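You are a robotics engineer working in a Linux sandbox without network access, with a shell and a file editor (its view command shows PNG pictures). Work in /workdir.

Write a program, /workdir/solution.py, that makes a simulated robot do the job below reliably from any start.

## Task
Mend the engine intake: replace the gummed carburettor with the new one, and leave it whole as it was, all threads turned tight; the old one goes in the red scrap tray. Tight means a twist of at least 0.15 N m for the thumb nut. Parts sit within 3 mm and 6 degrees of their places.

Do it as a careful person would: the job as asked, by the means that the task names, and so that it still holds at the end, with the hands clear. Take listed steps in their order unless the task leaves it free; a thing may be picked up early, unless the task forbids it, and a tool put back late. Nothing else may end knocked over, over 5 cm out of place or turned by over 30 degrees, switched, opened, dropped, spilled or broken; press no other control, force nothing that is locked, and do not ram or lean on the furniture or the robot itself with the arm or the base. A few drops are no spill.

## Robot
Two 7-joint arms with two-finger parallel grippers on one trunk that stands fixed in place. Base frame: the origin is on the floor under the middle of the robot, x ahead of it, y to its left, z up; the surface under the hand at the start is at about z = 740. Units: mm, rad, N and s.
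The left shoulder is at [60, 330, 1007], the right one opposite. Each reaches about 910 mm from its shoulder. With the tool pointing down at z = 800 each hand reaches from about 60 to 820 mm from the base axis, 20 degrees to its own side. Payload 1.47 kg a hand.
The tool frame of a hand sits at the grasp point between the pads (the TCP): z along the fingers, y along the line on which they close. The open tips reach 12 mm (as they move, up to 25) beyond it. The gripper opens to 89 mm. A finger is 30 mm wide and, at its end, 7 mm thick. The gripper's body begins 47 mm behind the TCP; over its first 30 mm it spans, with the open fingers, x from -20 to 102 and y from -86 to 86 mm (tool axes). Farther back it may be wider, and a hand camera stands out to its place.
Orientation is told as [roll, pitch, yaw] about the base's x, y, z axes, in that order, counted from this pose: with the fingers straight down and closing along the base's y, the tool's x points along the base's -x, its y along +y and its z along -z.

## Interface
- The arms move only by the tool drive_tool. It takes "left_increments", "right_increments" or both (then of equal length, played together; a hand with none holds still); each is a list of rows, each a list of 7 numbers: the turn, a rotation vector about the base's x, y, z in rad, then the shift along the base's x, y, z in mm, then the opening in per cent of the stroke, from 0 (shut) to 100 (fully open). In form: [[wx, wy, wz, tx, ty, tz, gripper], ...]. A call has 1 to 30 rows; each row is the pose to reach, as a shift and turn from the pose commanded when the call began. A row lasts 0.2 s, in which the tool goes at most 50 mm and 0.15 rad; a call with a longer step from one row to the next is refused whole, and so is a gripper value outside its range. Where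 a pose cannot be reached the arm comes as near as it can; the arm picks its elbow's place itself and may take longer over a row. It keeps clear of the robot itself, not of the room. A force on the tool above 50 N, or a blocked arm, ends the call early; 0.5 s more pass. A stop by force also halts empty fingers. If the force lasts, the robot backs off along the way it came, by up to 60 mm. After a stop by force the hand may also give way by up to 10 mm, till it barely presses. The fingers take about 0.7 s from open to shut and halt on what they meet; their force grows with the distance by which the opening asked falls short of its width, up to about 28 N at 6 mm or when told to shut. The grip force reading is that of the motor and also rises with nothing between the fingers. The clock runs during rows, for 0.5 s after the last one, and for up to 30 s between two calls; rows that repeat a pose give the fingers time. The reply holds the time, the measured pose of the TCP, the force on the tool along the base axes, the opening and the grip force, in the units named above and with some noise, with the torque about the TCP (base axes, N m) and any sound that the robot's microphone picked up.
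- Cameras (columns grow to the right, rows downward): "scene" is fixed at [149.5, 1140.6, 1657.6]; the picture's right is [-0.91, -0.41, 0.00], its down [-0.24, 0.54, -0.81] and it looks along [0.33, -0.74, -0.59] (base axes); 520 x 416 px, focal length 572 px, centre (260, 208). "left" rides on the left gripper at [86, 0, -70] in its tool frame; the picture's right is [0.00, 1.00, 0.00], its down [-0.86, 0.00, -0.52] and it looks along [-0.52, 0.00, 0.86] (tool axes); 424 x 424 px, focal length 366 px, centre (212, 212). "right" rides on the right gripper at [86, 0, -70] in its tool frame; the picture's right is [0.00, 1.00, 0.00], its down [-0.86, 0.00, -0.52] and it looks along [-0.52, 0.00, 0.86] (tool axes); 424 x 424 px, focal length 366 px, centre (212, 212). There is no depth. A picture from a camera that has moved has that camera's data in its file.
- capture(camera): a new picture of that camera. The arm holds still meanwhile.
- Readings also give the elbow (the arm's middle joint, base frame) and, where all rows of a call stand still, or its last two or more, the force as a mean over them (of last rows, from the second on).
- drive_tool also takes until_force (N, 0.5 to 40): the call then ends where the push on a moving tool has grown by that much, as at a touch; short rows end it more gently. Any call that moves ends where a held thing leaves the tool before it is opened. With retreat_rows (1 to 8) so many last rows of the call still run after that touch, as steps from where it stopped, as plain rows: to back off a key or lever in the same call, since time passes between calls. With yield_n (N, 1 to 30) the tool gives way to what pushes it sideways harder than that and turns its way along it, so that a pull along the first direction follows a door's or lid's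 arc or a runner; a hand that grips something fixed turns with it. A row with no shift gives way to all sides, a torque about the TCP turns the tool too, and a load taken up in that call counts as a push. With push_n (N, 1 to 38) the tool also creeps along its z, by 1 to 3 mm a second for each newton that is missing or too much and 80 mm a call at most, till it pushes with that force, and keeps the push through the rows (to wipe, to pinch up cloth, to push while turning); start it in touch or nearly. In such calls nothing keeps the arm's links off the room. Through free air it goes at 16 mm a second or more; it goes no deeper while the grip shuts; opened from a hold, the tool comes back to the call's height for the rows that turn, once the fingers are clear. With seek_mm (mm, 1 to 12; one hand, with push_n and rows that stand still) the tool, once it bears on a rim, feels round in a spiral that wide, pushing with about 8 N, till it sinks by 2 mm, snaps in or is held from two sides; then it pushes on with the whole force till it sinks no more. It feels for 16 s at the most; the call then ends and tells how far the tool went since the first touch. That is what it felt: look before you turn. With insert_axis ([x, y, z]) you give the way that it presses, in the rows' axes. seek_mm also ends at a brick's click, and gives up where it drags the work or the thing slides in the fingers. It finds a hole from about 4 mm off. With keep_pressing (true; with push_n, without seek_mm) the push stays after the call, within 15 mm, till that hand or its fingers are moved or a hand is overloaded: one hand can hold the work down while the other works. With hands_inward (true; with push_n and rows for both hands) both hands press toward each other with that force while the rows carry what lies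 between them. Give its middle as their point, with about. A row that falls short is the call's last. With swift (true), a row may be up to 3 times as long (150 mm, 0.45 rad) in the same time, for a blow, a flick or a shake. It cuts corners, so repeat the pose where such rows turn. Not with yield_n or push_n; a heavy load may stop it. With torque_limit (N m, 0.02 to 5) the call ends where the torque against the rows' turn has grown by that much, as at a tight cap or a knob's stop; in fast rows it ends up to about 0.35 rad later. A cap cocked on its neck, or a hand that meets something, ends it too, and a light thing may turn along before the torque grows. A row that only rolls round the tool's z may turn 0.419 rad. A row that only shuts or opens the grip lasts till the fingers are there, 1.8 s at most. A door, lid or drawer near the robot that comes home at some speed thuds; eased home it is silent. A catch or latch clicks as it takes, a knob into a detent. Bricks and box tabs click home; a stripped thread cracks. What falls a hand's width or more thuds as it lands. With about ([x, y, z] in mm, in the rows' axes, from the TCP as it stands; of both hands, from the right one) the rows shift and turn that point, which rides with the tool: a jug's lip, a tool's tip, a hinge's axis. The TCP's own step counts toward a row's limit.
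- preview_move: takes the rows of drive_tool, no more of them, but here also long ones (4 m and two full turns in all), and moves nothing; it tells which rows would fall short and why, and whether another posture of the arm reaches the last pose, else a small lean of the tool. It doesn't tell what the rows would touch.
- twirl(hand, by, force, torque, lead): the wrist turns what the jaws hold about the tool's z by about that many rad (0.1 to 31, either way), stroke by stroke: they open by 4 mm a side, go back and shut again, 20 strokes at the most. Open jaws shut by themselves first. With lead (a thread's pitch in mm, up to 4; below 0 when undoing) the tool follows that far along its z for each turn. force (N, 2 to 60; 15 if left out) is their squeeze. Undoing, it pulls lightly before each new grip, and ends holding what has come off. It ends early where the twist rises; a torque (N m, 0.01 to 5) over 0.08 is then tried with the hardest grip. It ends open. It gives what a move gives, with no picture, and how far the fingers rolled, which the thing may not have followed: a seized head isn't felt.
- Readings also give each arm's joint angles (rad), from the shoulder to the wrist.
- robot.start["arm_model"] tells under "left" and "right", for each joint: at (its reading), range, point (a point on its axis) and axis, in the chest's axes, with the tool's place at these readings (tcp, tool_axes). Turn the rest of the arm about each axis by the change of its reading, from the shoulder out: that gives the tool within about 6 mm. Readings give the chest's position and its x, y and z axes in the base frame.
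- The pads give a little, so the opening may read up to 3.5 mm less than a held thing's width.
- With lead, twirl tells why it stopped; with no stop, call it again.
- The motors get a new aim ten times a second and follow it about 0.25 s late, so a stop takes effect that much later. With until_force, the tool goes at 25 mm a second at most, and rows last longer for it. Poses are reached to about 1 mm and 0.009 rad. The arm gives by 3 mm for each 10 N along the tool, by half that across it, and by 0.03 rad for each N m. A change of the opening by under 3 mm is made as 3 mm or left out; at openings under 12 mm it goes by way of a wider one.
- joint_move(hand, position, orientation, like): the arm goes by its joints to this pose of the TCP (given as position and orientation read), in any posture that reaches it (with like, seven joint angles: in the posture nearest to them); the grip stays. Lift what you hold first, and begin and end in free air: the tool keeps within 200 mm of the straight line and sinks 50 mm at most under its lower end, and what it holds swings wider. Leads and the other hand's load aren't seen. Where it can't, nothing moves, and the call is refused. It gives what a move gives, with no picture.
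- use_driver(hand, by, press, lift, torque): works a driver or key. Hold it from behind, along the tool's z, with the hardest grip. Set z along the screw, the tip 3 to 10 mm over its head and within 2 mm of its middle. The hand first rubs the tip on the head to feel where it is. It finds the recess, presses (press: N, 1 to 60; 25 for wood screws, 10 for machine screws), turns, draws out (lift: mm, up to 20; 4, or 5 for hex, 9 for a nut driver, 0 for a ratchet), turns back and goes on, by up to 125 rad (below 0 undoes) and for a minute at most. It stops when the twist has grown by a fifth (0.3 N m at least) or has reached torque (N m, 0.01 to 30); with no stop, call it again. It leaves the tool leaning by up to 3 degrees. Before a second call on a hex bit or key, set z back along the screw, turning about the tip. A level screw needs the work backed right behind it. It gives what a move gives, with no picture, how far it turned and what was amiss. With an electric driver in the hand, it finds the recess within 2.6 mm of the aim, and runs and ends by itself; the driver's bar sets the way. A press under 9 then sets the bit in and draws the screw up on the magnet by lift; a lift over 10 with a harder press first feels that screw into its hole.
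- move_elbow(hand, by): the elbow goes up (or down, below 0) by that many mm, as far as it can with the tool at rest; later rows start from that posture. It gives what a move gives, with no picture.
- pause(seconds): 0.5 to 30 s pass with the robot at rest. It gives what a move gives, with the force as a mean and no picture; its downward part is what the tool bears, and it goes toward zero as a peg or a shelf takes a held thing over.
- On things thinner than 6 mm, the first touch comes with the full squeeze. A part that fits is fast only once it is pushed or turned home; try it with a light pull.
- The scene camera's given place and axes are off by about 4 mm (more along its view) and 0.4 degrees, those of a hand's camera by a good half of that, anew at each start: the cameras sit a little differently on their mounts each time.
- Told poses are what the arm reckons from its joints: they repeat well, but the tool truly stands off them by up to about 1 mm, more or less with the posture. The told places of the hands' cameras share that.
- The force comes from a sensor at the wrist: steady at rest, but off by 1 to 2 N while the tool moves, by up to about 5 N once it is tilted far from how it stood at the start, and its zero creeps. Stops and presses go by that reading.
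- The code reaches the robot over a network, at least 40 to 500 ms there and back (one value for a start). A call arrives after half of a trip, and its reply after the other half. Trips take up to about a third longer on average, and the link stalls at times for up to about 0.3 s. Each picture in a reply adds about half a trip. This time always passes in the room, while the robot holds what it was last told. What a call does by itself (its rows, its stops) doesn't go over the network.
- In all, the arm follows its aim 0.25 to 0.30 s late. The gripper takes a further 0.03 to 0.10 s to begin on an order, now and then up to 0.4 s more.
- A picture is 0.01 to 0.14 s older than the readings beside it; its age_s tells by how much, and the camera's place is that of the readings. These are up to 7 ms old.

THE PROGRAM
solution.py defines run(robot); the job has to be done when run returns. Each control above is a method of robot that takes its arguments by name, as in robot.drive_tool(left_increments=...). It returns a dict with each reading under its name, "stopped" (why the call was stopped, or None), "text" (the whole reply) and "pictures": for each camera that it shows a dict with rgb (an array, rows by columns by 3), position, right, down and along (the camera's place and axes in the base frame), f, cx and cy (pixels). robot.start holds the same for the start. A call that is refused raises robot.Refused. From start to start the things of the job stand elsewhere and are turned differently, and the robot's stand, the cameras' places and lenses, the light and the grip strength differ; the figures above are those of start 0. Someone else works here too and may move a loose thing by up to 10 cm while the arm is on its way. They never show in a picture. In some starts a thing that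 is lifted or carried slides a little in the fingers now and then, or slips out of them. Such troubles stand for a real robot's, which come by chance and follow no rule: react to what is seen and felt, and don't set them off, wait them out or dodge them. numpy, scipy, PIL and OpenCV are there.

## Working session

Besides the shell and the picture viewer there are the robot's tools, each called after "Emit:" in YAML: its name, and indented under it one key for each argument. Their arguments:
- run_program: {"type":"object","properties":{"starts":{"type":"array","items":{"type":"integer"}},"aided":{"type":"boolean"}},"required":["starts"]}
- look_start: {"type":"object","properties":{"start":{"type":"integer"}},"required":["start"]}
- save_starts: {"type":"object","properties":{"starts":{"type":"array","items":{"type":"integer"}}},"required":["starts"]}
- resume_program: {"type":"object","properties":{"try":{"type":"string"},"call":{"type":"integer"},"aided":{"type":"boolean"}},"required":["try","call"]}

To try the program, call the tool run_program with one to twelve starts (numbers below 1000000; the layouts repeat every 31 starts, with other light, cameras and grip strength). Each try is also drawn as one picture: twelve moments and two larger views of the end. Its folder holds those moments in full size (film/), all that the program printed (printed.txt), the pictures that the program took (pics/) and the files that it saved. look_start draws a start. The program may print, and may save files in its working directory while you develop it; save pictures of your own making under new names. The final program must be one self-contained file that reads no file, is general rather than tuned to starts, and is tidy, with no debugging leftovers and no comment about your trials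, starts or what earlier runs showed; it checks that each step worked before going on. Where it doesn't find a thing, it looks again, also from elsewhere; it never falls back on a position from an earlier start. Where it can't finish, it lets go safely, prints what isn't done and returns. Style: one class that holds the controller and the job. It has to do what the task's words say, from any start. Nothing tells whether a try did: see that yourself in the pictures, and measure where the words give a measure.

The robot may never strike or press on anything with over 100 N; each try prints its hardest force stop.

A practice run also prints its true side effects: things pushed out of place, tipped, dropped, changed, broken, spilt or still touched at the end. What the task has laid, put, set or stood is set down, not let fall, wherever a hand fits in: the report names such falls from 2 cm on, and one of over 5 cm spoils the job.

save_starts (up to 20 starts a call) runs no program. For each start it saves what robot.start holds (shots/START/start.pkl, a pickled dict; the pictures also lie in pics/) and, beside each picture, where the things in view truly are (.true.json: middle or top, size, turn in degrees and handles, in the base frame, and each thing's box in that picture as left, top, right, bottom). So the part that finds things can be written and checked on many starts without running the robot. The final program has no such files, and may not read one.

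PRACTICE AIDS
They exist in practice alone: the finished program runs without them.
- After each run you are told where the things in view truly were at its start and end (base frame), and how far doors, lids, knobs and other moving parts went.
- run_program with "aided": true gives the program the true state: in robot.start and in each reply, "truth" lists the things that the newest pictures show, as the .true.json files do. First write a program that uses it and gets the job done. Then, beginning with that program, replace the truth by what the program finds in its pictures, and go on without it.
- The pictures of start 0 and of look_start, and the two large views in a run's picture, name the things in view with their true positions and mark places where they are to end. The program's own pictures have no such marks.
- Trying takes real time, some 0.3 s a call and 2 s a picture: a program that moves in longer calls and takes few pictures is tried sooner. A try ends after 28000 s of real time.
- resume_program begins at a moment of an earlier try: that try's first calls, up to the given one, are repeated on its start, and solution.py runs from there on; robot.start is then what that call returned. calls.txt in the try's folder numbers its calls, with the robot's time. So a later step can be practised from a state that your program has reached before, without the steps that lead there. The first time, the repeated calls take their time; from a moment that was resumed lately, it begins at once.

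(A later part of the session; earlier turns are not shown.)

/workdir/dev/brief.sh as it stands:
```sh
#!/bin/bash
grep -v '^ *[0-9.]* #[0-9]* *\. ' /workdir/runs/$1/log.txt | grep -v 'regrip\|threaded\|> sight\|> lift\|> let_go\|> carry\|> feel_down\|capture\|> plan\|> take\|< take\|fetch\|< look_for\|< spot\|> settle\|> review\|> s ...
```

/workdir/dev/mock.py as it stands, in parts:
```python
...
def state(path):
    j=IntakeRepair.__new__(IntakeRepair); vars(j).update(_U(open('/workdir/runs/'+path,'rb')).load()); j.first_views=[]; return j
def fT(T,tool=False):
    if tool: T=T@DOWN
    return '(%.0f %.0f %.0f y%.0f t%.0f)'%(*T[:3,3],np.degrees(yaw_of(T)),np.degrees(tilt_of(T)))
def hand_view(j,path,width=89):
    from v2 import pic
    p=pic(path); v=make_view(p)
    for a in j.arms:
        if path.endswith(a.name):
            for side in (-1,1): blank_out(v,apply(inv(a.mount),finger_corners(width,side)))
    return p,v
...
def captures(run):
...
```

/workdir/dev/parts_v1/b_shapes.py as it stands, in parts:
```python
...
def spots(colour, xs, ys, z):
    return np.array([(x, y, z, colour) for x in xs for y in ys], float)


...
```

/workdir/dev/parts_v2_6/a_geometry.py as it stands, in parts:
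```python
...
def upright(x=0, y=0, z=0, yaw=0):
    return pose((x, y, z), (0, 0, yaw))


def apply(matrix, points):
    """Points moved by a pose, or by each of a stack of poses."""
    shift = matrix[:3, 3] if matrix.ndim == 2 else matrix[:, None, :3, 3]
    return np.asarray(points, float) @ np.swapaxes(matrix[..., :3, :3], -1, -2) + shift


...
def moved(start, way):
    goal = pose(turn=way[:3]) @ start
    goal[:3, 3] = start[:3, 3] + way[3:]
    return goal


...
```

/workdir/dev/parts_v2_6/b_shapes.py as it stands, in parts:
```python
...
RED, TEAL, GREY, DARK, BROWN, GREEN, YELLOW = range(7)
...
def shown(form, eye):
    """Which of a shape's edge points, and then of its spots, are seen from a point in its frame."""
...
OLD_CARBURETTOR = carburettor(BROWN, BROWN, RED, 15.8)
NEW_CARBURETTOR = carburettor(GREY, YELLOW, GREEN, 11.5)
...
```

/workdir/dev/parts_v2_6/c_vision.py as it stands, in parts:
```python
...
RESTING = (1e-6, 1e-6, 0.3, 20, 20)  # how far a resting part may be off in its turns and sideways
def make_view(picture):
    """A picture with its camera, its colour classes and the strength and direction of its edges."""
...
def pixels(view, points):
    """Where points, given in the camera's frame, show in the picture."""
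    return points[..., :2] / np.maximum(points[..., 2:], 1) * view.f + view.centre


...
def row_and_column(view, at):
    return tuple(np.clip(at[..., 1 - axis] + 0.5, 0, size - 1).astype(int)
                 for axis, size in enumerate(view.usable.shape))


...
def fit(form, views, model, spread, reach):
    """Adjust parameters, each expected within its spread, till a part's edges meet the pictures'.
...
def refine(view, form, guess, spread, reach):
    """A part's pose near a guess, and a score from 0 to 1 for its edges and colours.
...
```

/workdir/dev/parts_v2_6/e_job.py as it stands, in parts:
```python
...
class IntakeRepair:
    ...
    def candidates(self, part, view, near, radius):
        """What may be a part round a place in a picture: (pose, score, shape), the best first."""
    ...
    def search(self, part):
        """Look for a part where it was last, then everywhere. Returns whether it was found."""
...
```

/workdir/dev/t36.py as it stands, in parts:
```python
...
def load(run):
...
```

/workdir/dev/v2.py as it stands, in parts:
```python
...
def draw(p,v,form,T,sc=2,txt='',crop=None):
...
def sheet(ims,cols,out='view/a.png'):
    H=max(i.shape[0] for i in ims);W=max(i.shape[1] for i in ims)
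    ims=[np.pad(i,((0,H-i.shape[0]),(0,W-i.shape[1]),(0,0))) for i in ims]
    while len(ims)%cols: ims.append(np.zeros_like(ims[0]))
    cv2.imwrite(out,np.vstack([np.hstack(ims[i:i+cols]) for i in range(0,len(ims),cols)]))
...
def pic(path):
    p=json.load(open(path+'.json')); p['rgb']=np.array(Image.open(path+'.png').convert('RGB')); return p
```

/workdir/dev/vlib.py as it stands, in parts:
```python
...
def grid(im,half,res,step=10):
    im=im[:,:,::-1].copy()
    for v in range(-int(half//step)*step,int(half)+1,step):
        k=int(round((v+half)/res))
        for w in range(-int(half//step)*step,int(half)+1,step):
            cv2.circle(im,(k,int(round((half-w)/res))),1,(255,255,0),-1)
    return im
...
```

View /workdir/runs/034_start41/pics/037_right.png

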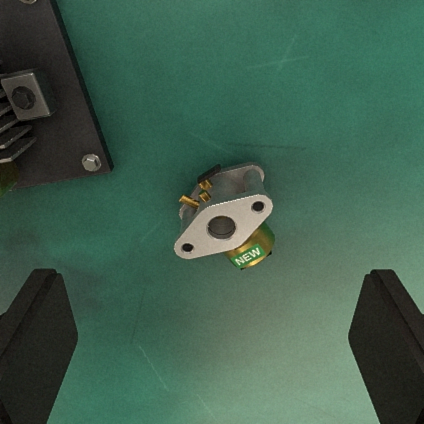

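```bash
cd /workdir && cat dev/parts/b_shapes.py; cat dev/mock.py dev/v2.py; dev/brief.sh 034_start60 | grep -n -A12 "take new" | cut -c1-220 | head -70
```

```text
# -------------------------------------------------------------------------------------- shapes

RED, TEAL, GREY, DARK, BROWN, GREEN, YELLOW = range(7)
STUDS = (-27.0, 27.0)
SIGHT_STEP = np.pi / 12  # between the directions from which a shape's visible points are listed


def circle(radius, x=0.0, y=0.0, corners=24):
    angles = np.arange(corners) * 2 * np.pi / corners
    return np.c_[x + radius * np.cos(angles), y + radius * np.sin(angles)]


def hull(*outlines):
    return cv2.convexHull(np.vstack(outlines).astype(np.float32))[:, 0].astype(float)


def oval(radius):
    return hull(*(circle(radius, x, corners=12) for x in STUDS))


def oblong(xs, ys):
    return hull(list(product(xs, ys)))


def rim(outline, z, count):
    """Points along a sharp, level edge. Each has a place, a direction and no normal."""
    closed = np.vstack([outline, outline[:1]])
    sides = np.diff(closed, axis=0)
    length = np.r_[0, np.cumsum(norm(sides, axis=1))]
    along = (np.arange(count) + 0.5) * length[-1] / count
    side = np.searchsorted(length, along) - 1
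    points = np.zeros((count, 3, 3))
    points[:, 1, :2] = unit(sides[side])
    points[:, 0, :2] = closed[side] + points[:, 1, :2] * (along - length[side])[:, None]
    points[:, 0, 2] = z
    return points


def flank(outline, heights):
    """Points on a round wall with their normals; they make an edge where the sight grazes them."""
    normals = unit(outline - outline.mean(0))
    return np.array([((*point, z), (0, 0, 1), (*normal, 0))
                     for point, normal in zip(outline, normals) for z in heights])


def body(outline, top, bottom, edges=(), colours=(), frame=np.eye(4)):
    """A convex prism with its edge points and its coloured spots, given as (colour, xs, ys, zs)."""
    edges = np.concatenate([np.zeros((0, 3, 3)), *edges]) @ frame[:3, :3].T
    edges[:, 0] += frame[:3, 3]
    spots = [(*apply(frame, place), colour) for colour, *axes in colours for place in product(*axes)]
    corners = apply(frame, [(*point, z) for point in outline for z in (top, bottom)])
    return SimpleNamespace(corners=corners, edges=edges, spots=np.reshape(spots, (-1, 4)))


def shown(form, eye):
    """Which of a shape's edge points, and then of its spots, are seen from a point in its frame."""
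    points = np.vstack([form.edges[:, 0], form.spots[:, :3]])
    rays = unit(eye - points)
    seen = np.ones(len(points), bool)
    sideways = norm(np.cross(rays[:len(form.edges)], form.edges[:, 1]), axis=1)
    facing = dot(rays[:len(form.edges)], form.edges[:, 2]) / (sideways + 1e-9)
    seen[:len(form.edges)] = (sideways > 0.3) & (facing > -0.05) & (facing < 0.22)
    for planes in form.solids:
        rate = rays[seen] @ planes[:, :3].T + 1e-9
        distance = -(points[seen] @ planes[:, :3].T + planes[:, 3]) / rate
        enter = np.where(rate < 0, distance, 0).max(1)
        seen[seen] = np.where(rate > 0, distance, np.inf).min(1) - enter < 2
    return seen


def shape(bodies, period, turns=(np.eye(4),)):
    """What a part looks like, with its period of symmetry and the turns in which it can rest."""
    corners = np.vstack([each.corners for each in bodies])
    form = SimpleNamespace(
        edges=np.concatenate([each.edges for each in bodies]),
        spots=np.vstack([each.spots for each in bodies]),
        solids=[np.unique(ConvexHull(each.corners).equations.round(4), axis=0) for each in bodies],
        corners=corners, box=np.array([corners.min(0), corners.max(0)]), period=period,
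        rests=[raised(turn, -apply(turn, corners)[:, 2].min()) for turn in turns])
    form.shown = np.array([[shown(form, apply(upright(yaw=around) @ pose(turn=(0, down, 0)), (0, 0, 300)))
                            for around in np.arange(24) * SIGHT_STEP]
                           for down in np.arange(13) * SIGHT_STEP])
    return form


def thumb_nut(frame=np.eye(4)):
    head, face, hub, bore = circle(12.4), circle(11.5), circle(6.7), circle(3.1)
    return [body(head, -1.2, -12.3, frame=frame,
                 edges=[rim(head, -1.2, 20), rim(head, -12.3, 20),
                        flank(circle(12.5), np.linspace(-3, -11.5, 6))],
                 colours=[(DARK, (-11.6, 11.6), (0,), (-4, -10)), (DARK, (0,), (-11.6, 11.6), (-4, -10))]),
            body(face, 0, -13.3, frame=frame, edges=[rim(face, 0, 28), rim(bore, 0, 20)],
                 colours=[(DARK, (-6, 6), (-6, 6), (-0.5,)), (DARK, (-5, 5), (0,), (-0.5,)),
                          (DARK, (-7.5, 7.5), (-7.5, 7.5), (-12.8,))]),
            body(hub, -13.3, -18, frame=frame,
                 edges=[rim(hub, -18, 20), rim(hub, -13.8, 16), rim(bore, -18, 12)])]


def patch(xs, ys, z, colour, frame):
    """A small, flat and coloured rectangle."""
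    spots = [np.linspace(*span, count)[1:-1] for span, count in ((xs, 6), (ys, 4))]
    return body(oblong(xs, ys), z, z - 0.5, [rim(oblong(xs, ys), z, 28)], [(colour, *spots, (z,))], frame)


def carburettor(metal, brass, label, label_end):
    flange = hull(circle(18), *(circle(9, x, corners=12) for x in STUDS))
    flanges = [body(flange, 0, -6.5, frame=frame,
                    edges=[rim(flange, 0, 72), rim(flange, -6.5, 48), rim(circle(8.9), -0.8, 28),
                           *(rim(circle(3.4, x), -0.8, 14) for x in STUDS)],
                    colours=[(metal, (-17, 17), (-5, 5), (0,)), (metal, (0,), (-13.5, 13.5), (0,)),
                             (metal, (-17, 17), (-13, 13), (-3.2,))])
               for frame in (np.eye(4), pose((0, 0, -50), (np.pi, 0, 0)))]
    tubes = [body(circle(6.5, x), -6.5, -43.5, [flank(circle(6.5, x), np.linspace(-10, -40, 6))])
             for x in STUDS]
    front, back = (pose((0, 0, -25), (side * np.pi / 2, 0, 0)) for side in (1, -1))
    bowl = body(circle(19.3), 40.5, 22, [flank(circle(19.3), (24, 28, 32, 36, 40))],
                [(brass, (-6, -2, 2, 6), (-18.8,), (28, 35))], front)
    face = body(circle(16.5), 42.7, 40.5, [rim(circle(16.5), 42.5, 32)], frame=front)
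    return shape([*flanges, *tubes, bowl, face, body(circle(14), -6.5, -43.5),
                  patch((-12.5, 12.5), (6.5, 14.5), 43, label, front),
                  patch((-label_end, label_end), (-37.3, -26.3), -5, label, np.eye(4)),
                  patch((-3, 15.5), (2.5, 10.5), 25, DARK, back)], 2 * np.pi,
                 [np.eye(4), DOWN, *(pose(turn=(np.pi / 2, 0, 0)) @ upright(yaw=turn)
                                     for turn in (0, -1.19, 1.19, -2.63, 2.63))])


def ring(outer, inner, top, colour):
    """A piece of the air cleaner that stands on the filter base and has an oval wall."""
    middle = (outer + inner) / 2
    return body(oval(outer), top, -39,
                [rim(oval(outer), top, 72), rim(oval(inner), top, 56), rim(oval(outer), -39, 48)],
                [(colour, (-20, 0, 20), (-middle, middle), (top,)),
                 (colour, (-27 - middle, 27 + middle), (0,), (top,))])


COVER = body(oval(29.7), 0, -39, [rim(oval(29.7), 0, 112), rim(oval(29.7), -39.2, 64),
                                  *(rim(circle(3.5, x), -0.3, 16) for x in STUDS)],
             [(RED, (-40, -15, 15, 40), (-19, 19), (0,))])
FOAM, ELEMENT, COLLAR = ring(26.5, 21.5, -6, YELLOW), ring(21, 14, -3, BROWN), ring(13.5, 11, -27, DARK)
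PLATE = body(oval(29.7), -39, -44, [rim(oval(29.7), z, 72) for z in (-39, -44)],
             [(DARK, (-20, 0, 20), (-24, -17.5, 17.5, 24), (-39,)), (DARK, (-51, 51), (0,), (-39,))])
TRAY_OUTLINE = hull(*(circle(10, x, y) for x in (-65, 65) for y in (-50, 50)))

# A nut rests upright, leaning, on its rim or upside down. Set down at 1.95 rad, it settles on its rim.
NUT = shape(thumb_nut(), 0, [pose(turn=(0, turn, 0)) for turn in (0, 0.7, np.pi / 2, 1.95, np.pi)])
CLEANER = shape([COVER, body(oval(29.7), -39, -44)], np.pi)
STACKS = [shape([PLATE, *rings], np.pi) for rings in ([COLLAR], [ELEMENT], [ELEMENT, FOAM])]
INTAKE = shape([COVER, *thumb_nut(upright(STUDS[0], 0, 18)), *thumb_nut(upright(STUDS[1], 0, 18))], np.pi)
OLD_CARBURETTOR = carburettor(BROWN, BROWN, RED, 15.8)
NEW_CARBURETTOR = carburettor(GREY, YELLOW, GREEN, 11.5)
TRAY = shape([body(TRAY_OUTLINE, 0, -35, [rim(TRAY_OUTLINE, 0, 96), rim(TRAY_OUTLINE, -35, 48)],
                   [(RED, (-60, -30, 30, 60), (-45, 0, 45), (0,))])], np.pi)


import sys; sys.path.insert(0,'/workdir/dev')
import pickle,glob,time,vlib
exec(''.join(open(f).read() for f in sorted(glob.glob('/workdir/dev/parts/*.py'))))
np.set_printoptions(precision=2,suppress=True)
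def job_at(s):
    S=pickle.load(open(f'/workdir/shots/{s}/start.pkl','rb')); j=IntakeRepair(SimpleNamespace(start=S)); t=vlib.start_truth(s)
    j.note_engine(vlib.tpose(t['air cleaner cover'],910)); j.main=min(j.arms,key=lambda a:norm(j.engine[:3,3]-a.shoulder))
    j.new.pose=vlib.tpose(t['new carburettor'])@pose((0,9,25)); j.tray.pose=vlib.tpose(t['red scrap tray'],775); j.new.lost=j.tray.lost=False
    j.new.seat=j.old.seat; j.map_table(make_view(S['pictures']['scene']))
    return j
def tray_places(j): return [j.tray.pose @ upright(x, 0, 19, yaw) @ upright(y=9) for x in (0, -20, 20) for yaw in np.arange(8) * np.pi / 4]
def rest_no(form,T): return int(np.argmax([r[2,:3]@T[2,:3] for r in form.rests]))
def play(j,p,goals):
    o=''
    for k in range(7):
        try: a,g,goal=j.plan(p,goals)
        except RuntimeError: p.lost=False; return o+' FAIL'
        T0,T1=p.pose@g['pose'],goal@g['pose']; sg=lambda T:np.degrees(tilt_of(T@DOWN))*np.sign(T[2,0]+1e-3)
        o+=' [%s w%.0f e%.1f %.0f>%.0f r%d'%(a.name[0],g['width'],g['effort'],sg(T0),sg(T1),rest_no(p.form,goal))
        p.pose=goal; p.mounted=False
        if not goals or any(goal is x for x in goals): return o+(' %d,%d]'%tuple(goal[:2,3]) if not goals else ']')
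        o+=' %d,%d]'%tuple(goal[:2,3])
    return o+' LOOP'
import pickle as _pk
_FORMS={k:v for k,v in list(globals().items()) if isinstance(v,SimpleNamespace)}
_FORMS.update({'STACKS%d'%i:f for i,f in enumerate(STACKS)})
class _U(_pk.Unpickler):
    def persistent_load(s,k): return _FORMS[k]
def state(path):
    j=IntakeRepair.__new__(IntakeRepair); vars(j).update(_U(open('/workdir/runs/'+path,'rb')).load()); j.first_views=[]; return j
def fT(T,tool=False):
    if tool: T=T@DOWN
    return '(%.0f %.0f %.0f y%.0f t%.0f)'%(*T[:3,3],np.degrees(yaw_of(T)),np.degrees(tilt_of(T)))
def hand_view(j,path,width=89):
    from v2 import pic
    p=pic(path); v=make_view(p)
    for a in j.arms:
        if path.endswith(a.name):
            for side in (-1,1): blank_out(v,apply(inv(a.mount),finger_corners(width,side)))
    return p,v
import re
def captures(run):
    "list of (path, call number, width, following log lines) of a run's captures"
    pics=[f[:-4] for f in sorted(glob.glob('/workdir/runs/'+run+'/pics/*.png'),key=lambda f:int(f.split('/')[-1].split('_')[0])) if not f.split('/')[-1].startswith('000')]
    out=[]; w=89
    for l in open('/workdir/runs/'+run+'/log.txt'):
        if m:=re.search(r' w (\S+) q',l): w=float(m[1])
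        if m:=re.search(r'#(\d+) +capture (\w+) (\d+)',l): out.append((pics[int(m[3])-1],int(m[1]),w,[]))
        elif out: out[-1][3].append(l)
    return out
import sys,time; sys.path.insert(0,'/workdir/dev')
import vlib; from vlib import load,truth,tpose,start_truth,glob,pickle
t0=time.time()
exec(''.join(open('/workdir/dev/parts/'+f).read() for f in ['a_geometry.py','b_shapes.py','c_vision.py']))
LOAD=time.time()-t0
def draw(p,v,form,T,sc=2,txt='',crop=None):
    im=cv2.resize(p['rgb'][:,:,::-1],None,fx=sc,fy=sc,interpolation=cv2.INTER_CUBIC)
    if T is not None:
        seen=inv(v.pose)@T
        pts,tg,ac,w=nearest_edges(v,form,seen,1)
        for a,ww in zip(pixels(v,apply(seen,pts)),w): cv2.circle(im,tuple(((a+0.5)*sc).astype(int)),1,(0,255,255) if ww>0.4 else (255,0,255),-1)
        vis=shown(form,inv(seen)[:3,3])[len(form.edges):]; at=pixels(v,apply(seen,form.spots[:,:3]))
        m=read_layers(v,v.colours,form.spots[:,3].astype(int),at,0.5)
        for a,k in zip(at[vis],m[vis]): cv2.circle(im,tuple(((a+0.5)*sc).astype(int)),2,(255,128,0) if k else (0,0,255),-1)
        if crop:
            c=((pixels(v,apply(seen,form.box.mean(0)))+0.5)*sc).astype(int); im=np.pad(im,((crop,crop),(crop,crop),(0,0)))
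            c=np.clip(c,0,np.array(im.shape[1::-1])-2*crop)+crop; im=im[c[1]-crop//2:c[1]+crop//2,c[0]-crop//2:c[0]+crop//2].copy()
    cv2.putText(im,txt,(5,18),0,0.55,(255,255,255),2)
    return im
def sheet(ims,cols,out='view/a.png'):
    H=max(i.shape[0] for i in ims);W=max(i.shape[1] for i in ims)
    ims=[np.pad(i,((0,H-i.shape[0]),(0,W-i.shape[1]),(0,0))) for i in ims]
    while len(ims)%cols: ims.append(np.zeros_like(ims[0]))
    cv2.imwrite(out,np.vstack([np.hstack(ims[i:i+cols]) for i in range(0,len(ims),cols)]))
def rest_no(form,T): return int(np.argmax([r[2,:3]@T[2,:3] for r in form.rests]))
def find(v,form,floor,mid,rad,rests=None): return sorted(find_resting(v,form,[raised(r,floor) for r in (form.rests if rests is None else [form.rests[i] for i in rests])],mid,rad),key=lambda c:-c[1])
def summary(form,cs):
    d={}
    for T,s in cs: d.setdefault(rest_no(form,T),s)
    return ' '.join('r%d:%.2f'%kv for kv in d.items())

import json
from PIL import Image
def pic(path):
    p=json.load(open(path+'.json')); p['rgb']=np.array(Image.open(path+'.png').convert('RGB')); return p
```

View /workdir/runs/034_start49/film.png

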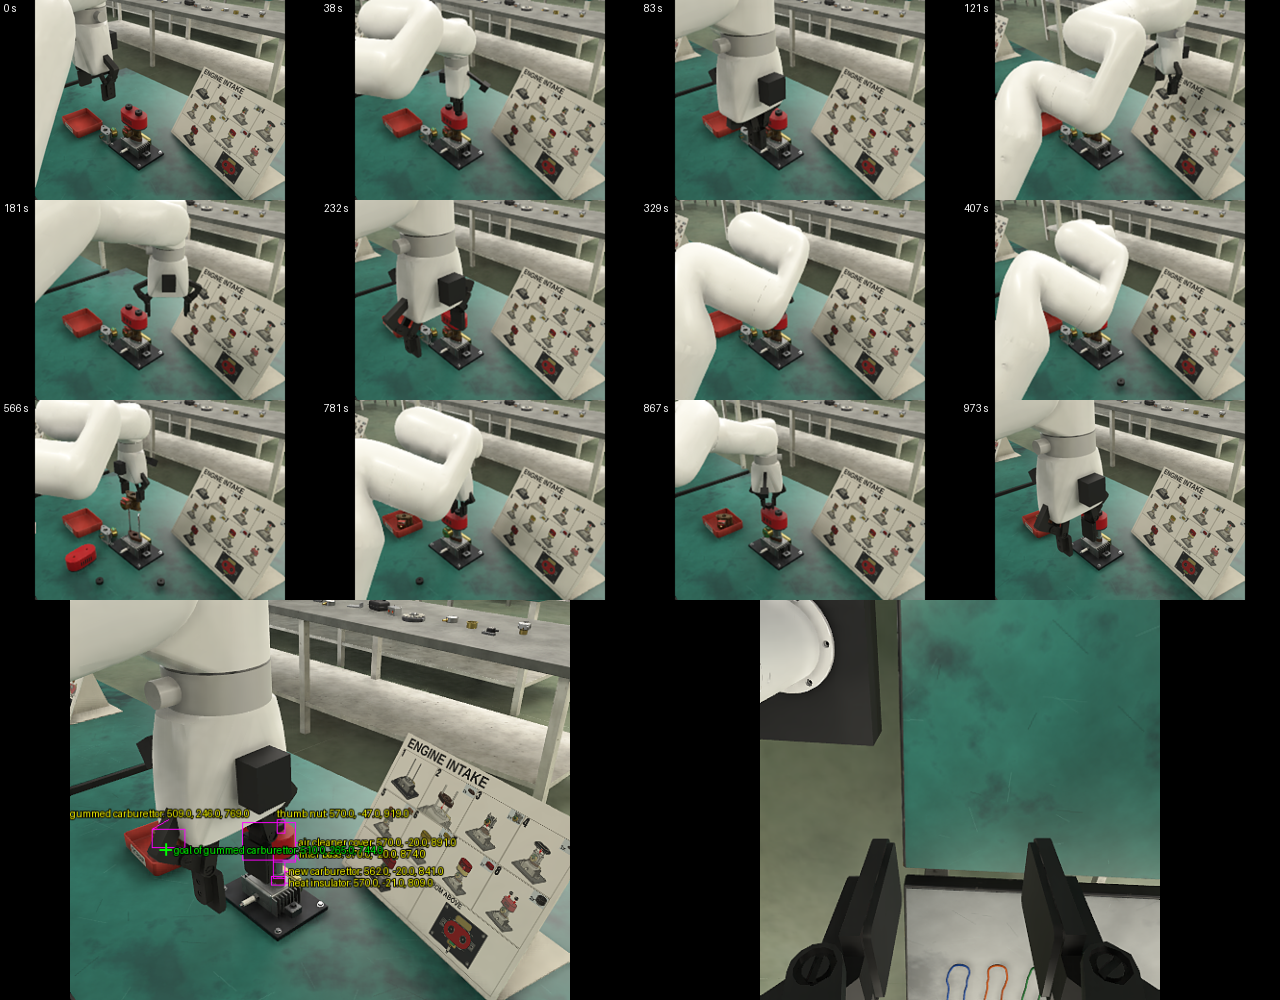

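```bash
cd /workdir/dev && dev=1 ./brief.sh 034_start60 2>/dev/null | head -0; cd /workdir; dev/brief.sh 034_start60 | grep -E "cand new|sight" | cut -c1-190 | sed -n 1,40p; cat > dev/t40.py <<'E'
from mock import *
from v2 import draw,sheet,pic
j=state('034_start41/state_24.pkl')
ims=[]
for n in ('037','052','073','119'):
    import glob
    path=glob.glob('/workdir/runs/034_start41/pics/%s_*.png'%n)[0][:-4]
    p,v=hand_view(j,path)
    if 'left' in path: pass
    c=j.candidates(j.new,v,upright(716,-8,790),25)
    for T,s,f in c[:2]:
        way,e=fit(f,[v],lambda x:[inv(v.pose)@moved(T,x)],(*RESTING,1),1)
        print(n,fT(T),round(s,2),'edges',round(e,2))
    ims.append(draw(p,v,c[0][2],c[0][0],sc=4,crop=560,txt='%s %.2f'%(n,c[0][1])))
f=sorted(glob.glob('/workdir/runs/034_start49/pics/*.png'),key=lambda f:int(f.split('/')[-1].split('_')[0]))[-1]
ims.append(cv2.imread(f))
sheet(ims,3,'/workdir/view/a.png')
E
cd dev && time python3 t40.py
```

```text
  37.7 #23   ~ cand new carb (796.9 -7.7 790.3 y43.2 t0.0)0.63/0 (796.8 -7.6 790.2 y43.3 t0.0)0.63/0 (796.8 -7.7 790.2 y43.3 t0.0)0.63/0 (788.5 -23.2 790.0 y76.5 t0.0)0.3
  37.7 #23   ~ cand new carb (796.2 -16.6 789.7 y41.9 t0.0)0.46/0 (796.3 -16.6 789.7 y41.9 t0.0)0.46/0 (796.6 -16.5 789.3 y40.6 t0.0)0.39/0 (799.0 -15.2 788.6 y35.6 t0.0)
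  37.7 #23   ~ cand new carb (797.5 -12.4 789.5 y41.9 t0.0)0.38/0 (699.3 -60.9 790.6 y87.4 t0.0)0.30/0 (648.6 -189.8 790.3 y-19.3 t0.0)0.28/0 (700.0 -50.8 790.7 y66.7 t0.
  71.7 #28     ~ cand new carb (800.3 -12.7 789.7 y-137.0 t0.0)0.52/0 (800.0 -13.2 790.3 y43.1 t0.0)0.47/0 (799.7 -14.0 790.9 y-133.4 t0.0)0.38/0 (799.7 -13.1 790.5 y-125
  71.7 #28    < sight True (800.3 -12.7 789.9 y-137.0 t0.0) 
  87.4 #34    < sight True (716.5 158.1 774.9 y102.7 t0.0) 
 192.7 #95     < sight True (479.4 -169.4 757.9 y-69.0 t0.0) 
 297.0 #155     < sight True (489.4 -40.2 758.0 y-56.0 t0.1) 
 305.0 #160   < sight True (670.4 -119.6 909.9 y88.9 t0.0) mounted
 327.9 #173   < sight True (660.4 -330.5 784.1 y0.6 t0.1) 
 336.1 #178  < sight False None 
 336.1 #178  < sight True (670.4 -120.6 865.9 y-90.0 t0.0) 
 349.1 #184    < sight True (709.9 153.4 774.9 y102.7 t0.0) 
 368.4 #190    < sight True (669.6 -120.4 865.9 y-90.3 t0.0) mounted
 393.4 #202    < sight True (520.8 81.7 789.9 y-28.4 t0.0) 
 405.2 #208    < sight False (520.8 81.7 789.9 y-28.4 t0.0) 
 444.5 #217       < sight True (557.2 20.0 789.9 y-30.9 t0.0) 
 453.6 #222    < sight True (556.4 16.6 789.9 y-31.0 t0.0) 
 475.1 #234   < sight True (719.7 159.2 793.9 y103.3 t0.0) 
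 484.7 #239    < sight True (709.6 153.8 774.9 y102.8 t0.0) 
 495.8 #244    < sight True (726.9 154.4 793.9 y-76.5 t0.0) 
 514.0 #249      ~ cand new carb (802.1 -9.9 786.7 y42.9 t0.0)0.59/0 (802.1 -10.0 737.0 y161.6 t180.0)0.43/0 (802.0 -10.0 786.9 y-137.3 t0.0)0.35/0 (804.0 -8.2 787.6 y45.
 514.0 #249     < sight True (802.1 -9.9 789.9 y42.9 t0.0) 
 530.1 #254      ~ cand new carb (802.0 -10.0 786.5 y42.7 t0.0)0.59/0 (802.0 -10.0 786.5 y42.7 t0.0)0.59/0 (801.9 -10.0 786.5 y42.7 t0.0)0.59/0 (801.9 -10.1 736.6 y0.0 t1
 530.1 #254     < sight True (802.0 -10.0 789.9 y42.7 t0.0) 
 550.3 #266      ~ cand new carb (523.3 82.4 786.2 y61.0 t0.0)0.55/0 (523.3 82.5 786.1 y60.9 t0.2)0.54/0 (523.3 82.4 736.5 y-135.0 t180.0)0.44/0 (523.4 82.3 786.7 y-119.1
 550.3 #266     < sight True (523.3 82.4 789.9 y61.0 t0.0) 
 562.4 #272      ~ cand new carb (522.4 78.8 739.1 y0.0 t180.0)0.53/0 (522.4 78.8 789.1 y60.9 t0.0)0.47/0 (522.4 78.8 789.1 y61.0 t0.0)0.47/0 (523.8 78.4 788.0 y63.4 t0.0
 562.4 #272     < sight True (522.4 78.8 739.9 y0.0 t180.0) 
 580.7 #278      ~ cand new carb (524.5 82.4 786.2 y61.1 t0.0)0.64/0 (524.4 82.4 736.4 y0.0 t180.0)0.52/0 (524.4 82.3 786.5 y-119.0 t0.0)0.56/0 (524.4 82.4 736.2 y-63.4 t
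 580.7 #278     < sight True (524.5 82.4 789.9 y61.1 t0.0) 
 593.1 #284      ~ cand new carb (522.2 78.7 739.1 y45.0 t180.0)0.54/0 (522.3 78.7 789.0 y60.9 t0.0)0.47/0 (522.3 78.7 789.0 y61.0 t0.0)0.47/0 (522.3 78.7 789.1 y-119.0 t
 593.1 #284     < sight True (522.2 78.7 739.9 y45.0 t180.0) 
 609.1 #290      ~ cand new carb (524.8 82.1 786.2 y61.0 t0.0)0.65/0 (524.8 82.0 786.3 y60.8 t0.0)0.64/0 (524.8 82.1 736.3 y90.0 t180.0)0.53/0 (524.8 82.0 786.4 y-119.1 t
 609.1 #290     < sight True (524.8 82.1 789.9 y61.0 t0.0) 
 621.3 #296      ~ cand new carb (522.5 78.2 739.0 y-90.0 t180.0)0.51/0 (522.5 78.2 739.0 y-90.0 t180.0)0.51/0 (522.6 78.2 789.0 y61.0 t0.0)0.45/0 (522.6 78.2 788.9 y61.1
 621.3 #296     < sight True (522.5 78.2 739.9 y-90.0 t180.0) 
 639.3 #302      ~ cand new carb (524.7 82.1 786.2 y60.9 t0.0)0.64/0 (524.7 82.1 786.3 y60.9 t0.0)0.64/0 (524.7 82.2 736.2 y90.0 t180.0)0.54/0 (524.7 82.1 786.3 y-119.1 t
 639.3 #302     < sight True (524.7 82.1 789.9 y60.9 t0.0) 
 654.5 #310      ~ cand new carb (522.5 78.7 739.1 y90.0 t180.0)0.53/0 (522.5 78.7 789.1 y61.0 t0.0)0.45/0 (522.5 78.7 789.1 y61.1 t0.0)0.45/0 (522.4 78.7 739.2 y-116.6 t
037 (714 -6 788 y-66 t0) 0.45 edges 0.6
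037 (714 -6 788 y114 t0) 0.4 edges 0.74
052 (715 -6 789 y115 t0) 0.42 edges 0.72
052 (713 -6 791 y81 t0) 0.26 edges 0.31
073 (717 -13 791 y-65 t0) 0.47 edges 0.54
073 (717 -13 791 y-65 t0) 0.47 edges 0.54
119 (715 -6 789 y115 t0) 0.4 edges 0.72
119 (713 -7 791 y77 t0) 0.27 edges 0.31
real	0m13.671s
user	0m10.992s
sys	0m0.276s
```

View /workdir/view/a.png

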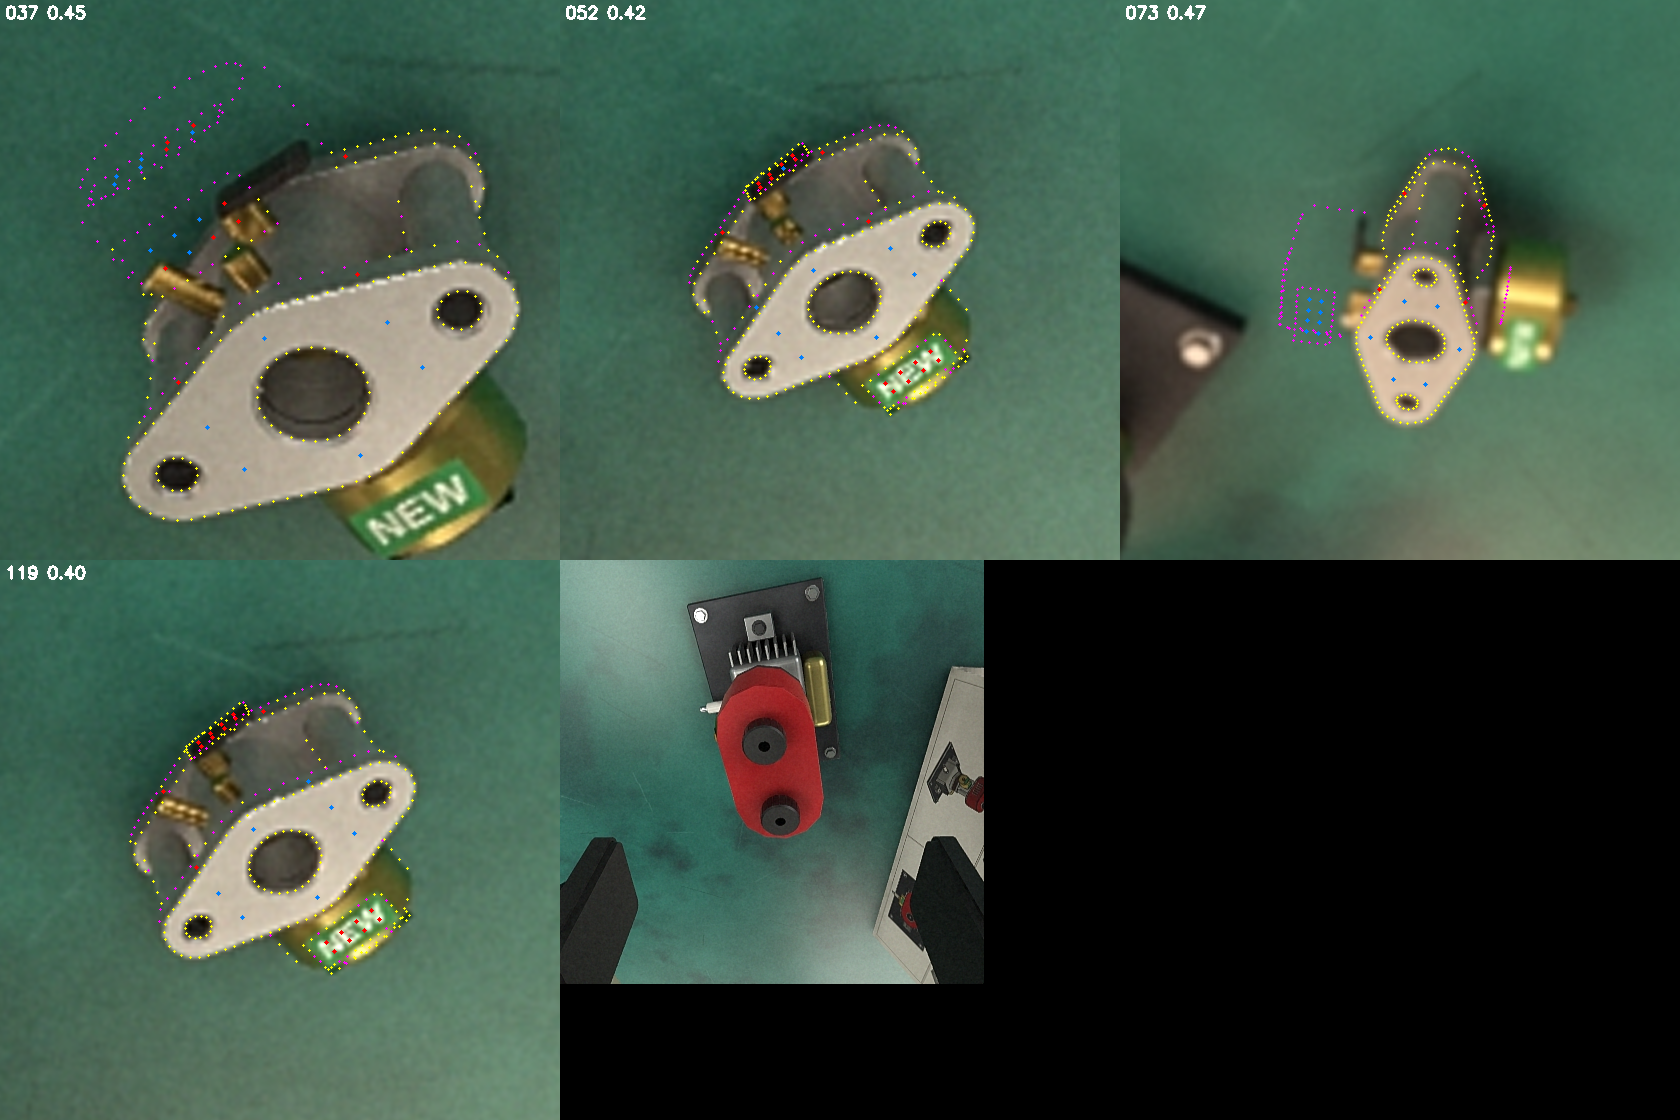

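```bash
cd /workdir/dev && cat > t41.py <<'E'
from mock import *
from v2 import pic
import os
# collect close pictures of both carburettors with their pose
data=[]
for run in sorted(os.listdir('/workdir/runs')):
    if run[:3] not in('024','025','033','034') or not os.path.exists(f'/workdir/runs/{run}/log.txt'): continue
    try: caps=captures(run)
    except Exception as e: print(run,e); continue
    for path,n,w,lines in caps:
        if 'scene' in path: continue
        for l in lines:
            m=re.search(r'cand (new carb|gummed carb\w*|old carb)',l)
            if m:
                cs=[tuple(map(float,c)) for c in re.findall(r'\((\S+) (\S+) (\S+) y(\S+) t(\S+)\)([\d.]+)',l)]
                cs=[c for c in cs if c[4]<3]
                if cs and cs[0][5]>0.38: data.append((run,path,w,m[1][:3],cs))
                break
pickle.dump(data,open('carbs.pkl','wb')); print(len(data),{d[3] for d in data})
from collections import Counter; print(Counter((d[0],d[3]) for d in data))
E
python3 t41.py; grep -h "cand" ../runs/034_start60/log.txt | cut -c1-50 | awk '{print $5,$6}' | sort | uniq -c
```

```text
367 {'new', 'gum'}
Counter({('034_start60', 'new'): 59, ('034_start49', 'new'): 14, ('034_start127', 'gum'): 11, ('034_start41', 'new'): 10, ('024_start11', 'new'): 9, ('034_start60', 'gum'): 9, ('025_start16', 'gum'): 8, ('024_start11', 'gum'): 7, ('025_start15', 'gum'): 7, ('025_start20', 'new'): 7, ('025_start24', 'gum'): 7, ('033_start27', 'gum'): 7, ('033_start30', 'gum'): 7, ('033_start33', 'gum'): 7, ('033_start35', 'gum'): 7, ('034_start43', 'gum'): 7, ('034_start45', 'gum'): 7, ('034_start48', 'gum'): 7, ('034_start49', 'gum'): 7, ('034_start59', 'gum'): 7, ('024_start7', 'new'): 6, ('025_start15', 'new'): 6, ('025_start24', 'new'): 6, ('025_start25', 'new'): 6, ('033_start35',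 'new'): 6, ('024_start13', 'new'): 5, ('024_start13', 'gum'): 5, ('024_start7', 'gum'): 5, ('025_start21', 'gum'): 5, ('025_start23', 'gum'): 5, ('025_start25', 'gum'): 5, ('033_start26', 'gum'): 5, ('033_start31', 'gum'): 5, ('034_start127', 'new'): 5, ('034_start37', 'gum'): 5, ('034_start50', 'gum'): 5, ('024_start34', 'gum'): 4, ('025_start16', 'new'): 4, ('025_start20', 'gum'): 4, ('025_start21', 'new'): 4, ('025_start23', 'new'): 4, ('025_start65', 'gum'): 4, ('033_start30', 'new'): 4, ('033_start31', 'new'): 4, ('033_start33', 'new'): 4, ('034_start37', 'new'): 4, ('034_start43', 'new'): 4, ('034_start45', 'new'): 4, ('034_start48', 'new'): 4, ('034_start59', 'new'): 4, ('024_start34', 'new'): 3, ('025_start65', 'new'): 3, ('033_start26', 'new'): 3, ('033_start27', 'new'): 3, ('034_start50', 'new'): 3})
      4 air cleaner
      1 filter base
      2 first thumb
     10 gummed carburettor
     61 new carburettor
      7 scrap tray
      2 second thumb
```

```bash
cd /workdir/dev && cat > t42.py <<'E'
from mock import *
from v2 import pic
import os
from multiprocessing import Pool
data=pickle.load(open('carbs.pkl','rb'))
from collections import Counter
cnt=Counter(); sel=[]
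for d in data:
    cnt[d[0],d[3]]+=1
    if cnt[d[0],d[3]]<=(14 if d[3]=='new' else 3): sel.append(d)
def chroma(rgb):
    r,g,b=cv2.GaussianBlur(rgb.astype(np.float32),(0,0),0.8).transpose(2,0,1); t=r+g+b+30
    return np.dstack([(r-g)/t,(g-b)/t,t])
def one(d):
    run,path,w,kind,cs=d
    p=pic(path); v=make_view(p); form=NEW_CARBURETTOR if kind=='new' else OLD_CARBURETTOR
    x,y,z,yaw,_,s=cs[0]
    ch=chroma(p['rgb']); best=None
    for k in (0,180):
        T,sc=refine(v,form,upright(x,y,z,np.radians(yaw+k)),(1e-6,1e-6,0.1,20,20,4),14)
        T,sc=refine(v,form,T,(1e-6,1e-6,0.1,20,20,4),3)
        seen=inv(v.pose)@T
        pts=np.array(list(product((-15,-8,0,8,15),(-26,-32,-38),(-25,))))
        r,c=row_and_column(v,pixels(v,apply(seen,pts)))
        key=ch[r,c,0].mean()+ch[r,c,1].mean()
        if best is None or key>best[0]: best=(key,T,sc,seen)
    key,T,sc,seen=best
    e=fit(form,[v],lambda x:[inv(v.pose)@moved(T,x)],(*RESTING,1),1)[1]
    vis=shown(form,inv(seen)[:3,3])[len(form.edges):]
    r,c=row_and_column(v,pixels(v,apply(seen,form.spots[:,:3])))
    teal=v.colours[TEAL]>0
    return dict(run=run,path=path,kind=kind,T=T,sc=sc,e=e,dist=seen[2,3],vis=vis,ch=ch[r,c],m=v.colours[form.spots[:,3].astype(int),r,c],teal=np.median(ch[teal],0),w=w,
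      tg=v.colours[GREEN][teal].mean())
with Pool(2) as P: out=P.map(one,sel)
pickle.dump(out,open('carbs2.pkl','wb'))
E
OMP_NUM_THREADS=1 OPENBLAS_NUM_THREADS=1 time python3 t42.py; cat > t43.py <<'E'
from mock import *
out=pickle.load(open('carbs2.pkl','rb'))
f=NEW_CARBURETTOR; col=f.spots[:,3].astype(int)
import matplotlib; matplotlib.use('Agg'); import matplotlib.pyplot as plt
fig,ax=plt.subplots(1,2,figsize=(16,8))
for o in out:
    if o['kind']!='new' or o['e']<0.6 or o['dist']>330: continue
    for c,k in ((GREEN,'g'),(DARK,'k'),(GREY,'gray'),(YELLOW,'orange')):
        s=o['vis']&(col==c)
        ax[0].plot(*o['ch'][s,:2].T,'.',c=k,ms=3)
        ax[1].plot(o['ch'][s,2],o['ch'][s,0],'.',c=k,ms=3)
    ax[0].plot(*o['teal'][:2],'x',c='b'); ax[1].plot(o['teal'][2],o['teal'][0],'x',c='b')
ax[0].grid(); ax[1].grid(); plt.tight_layout(); plt.savefig('/workdir/view/a.png',dpi=90)
E
python3 t43.py 2>&1 | tail -3
```

```text
    out=pickle.load(open('carbs2.pkl','rb'))
                    ~~~~^^^^^^^^^^^^^^^^^^^
FileNotFoundError: [Errno 2] No such file or directory: 'carbs2.pkl'bash: time: command not found
```

```bash
cd /workdir/dev && export OMP_NUM_THREADS=1 OPENBLAS_NUM_THREADS=1; sed -i 's/^with Pool(2) as P: out=P.map(one,sel)/out=list(map(one,sel))/' t42.py; timeout 200 python3 t42.py; python3 t43.py 2>&1 | tail -3
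```

```text
    import matplotlib; matplotlib.use('Agg'); import matplotlib.pyplot as plt
    ^^^^^^^^^^^^^^^^^
ModuleNotFoundError: No module named 'matplotlib'
```

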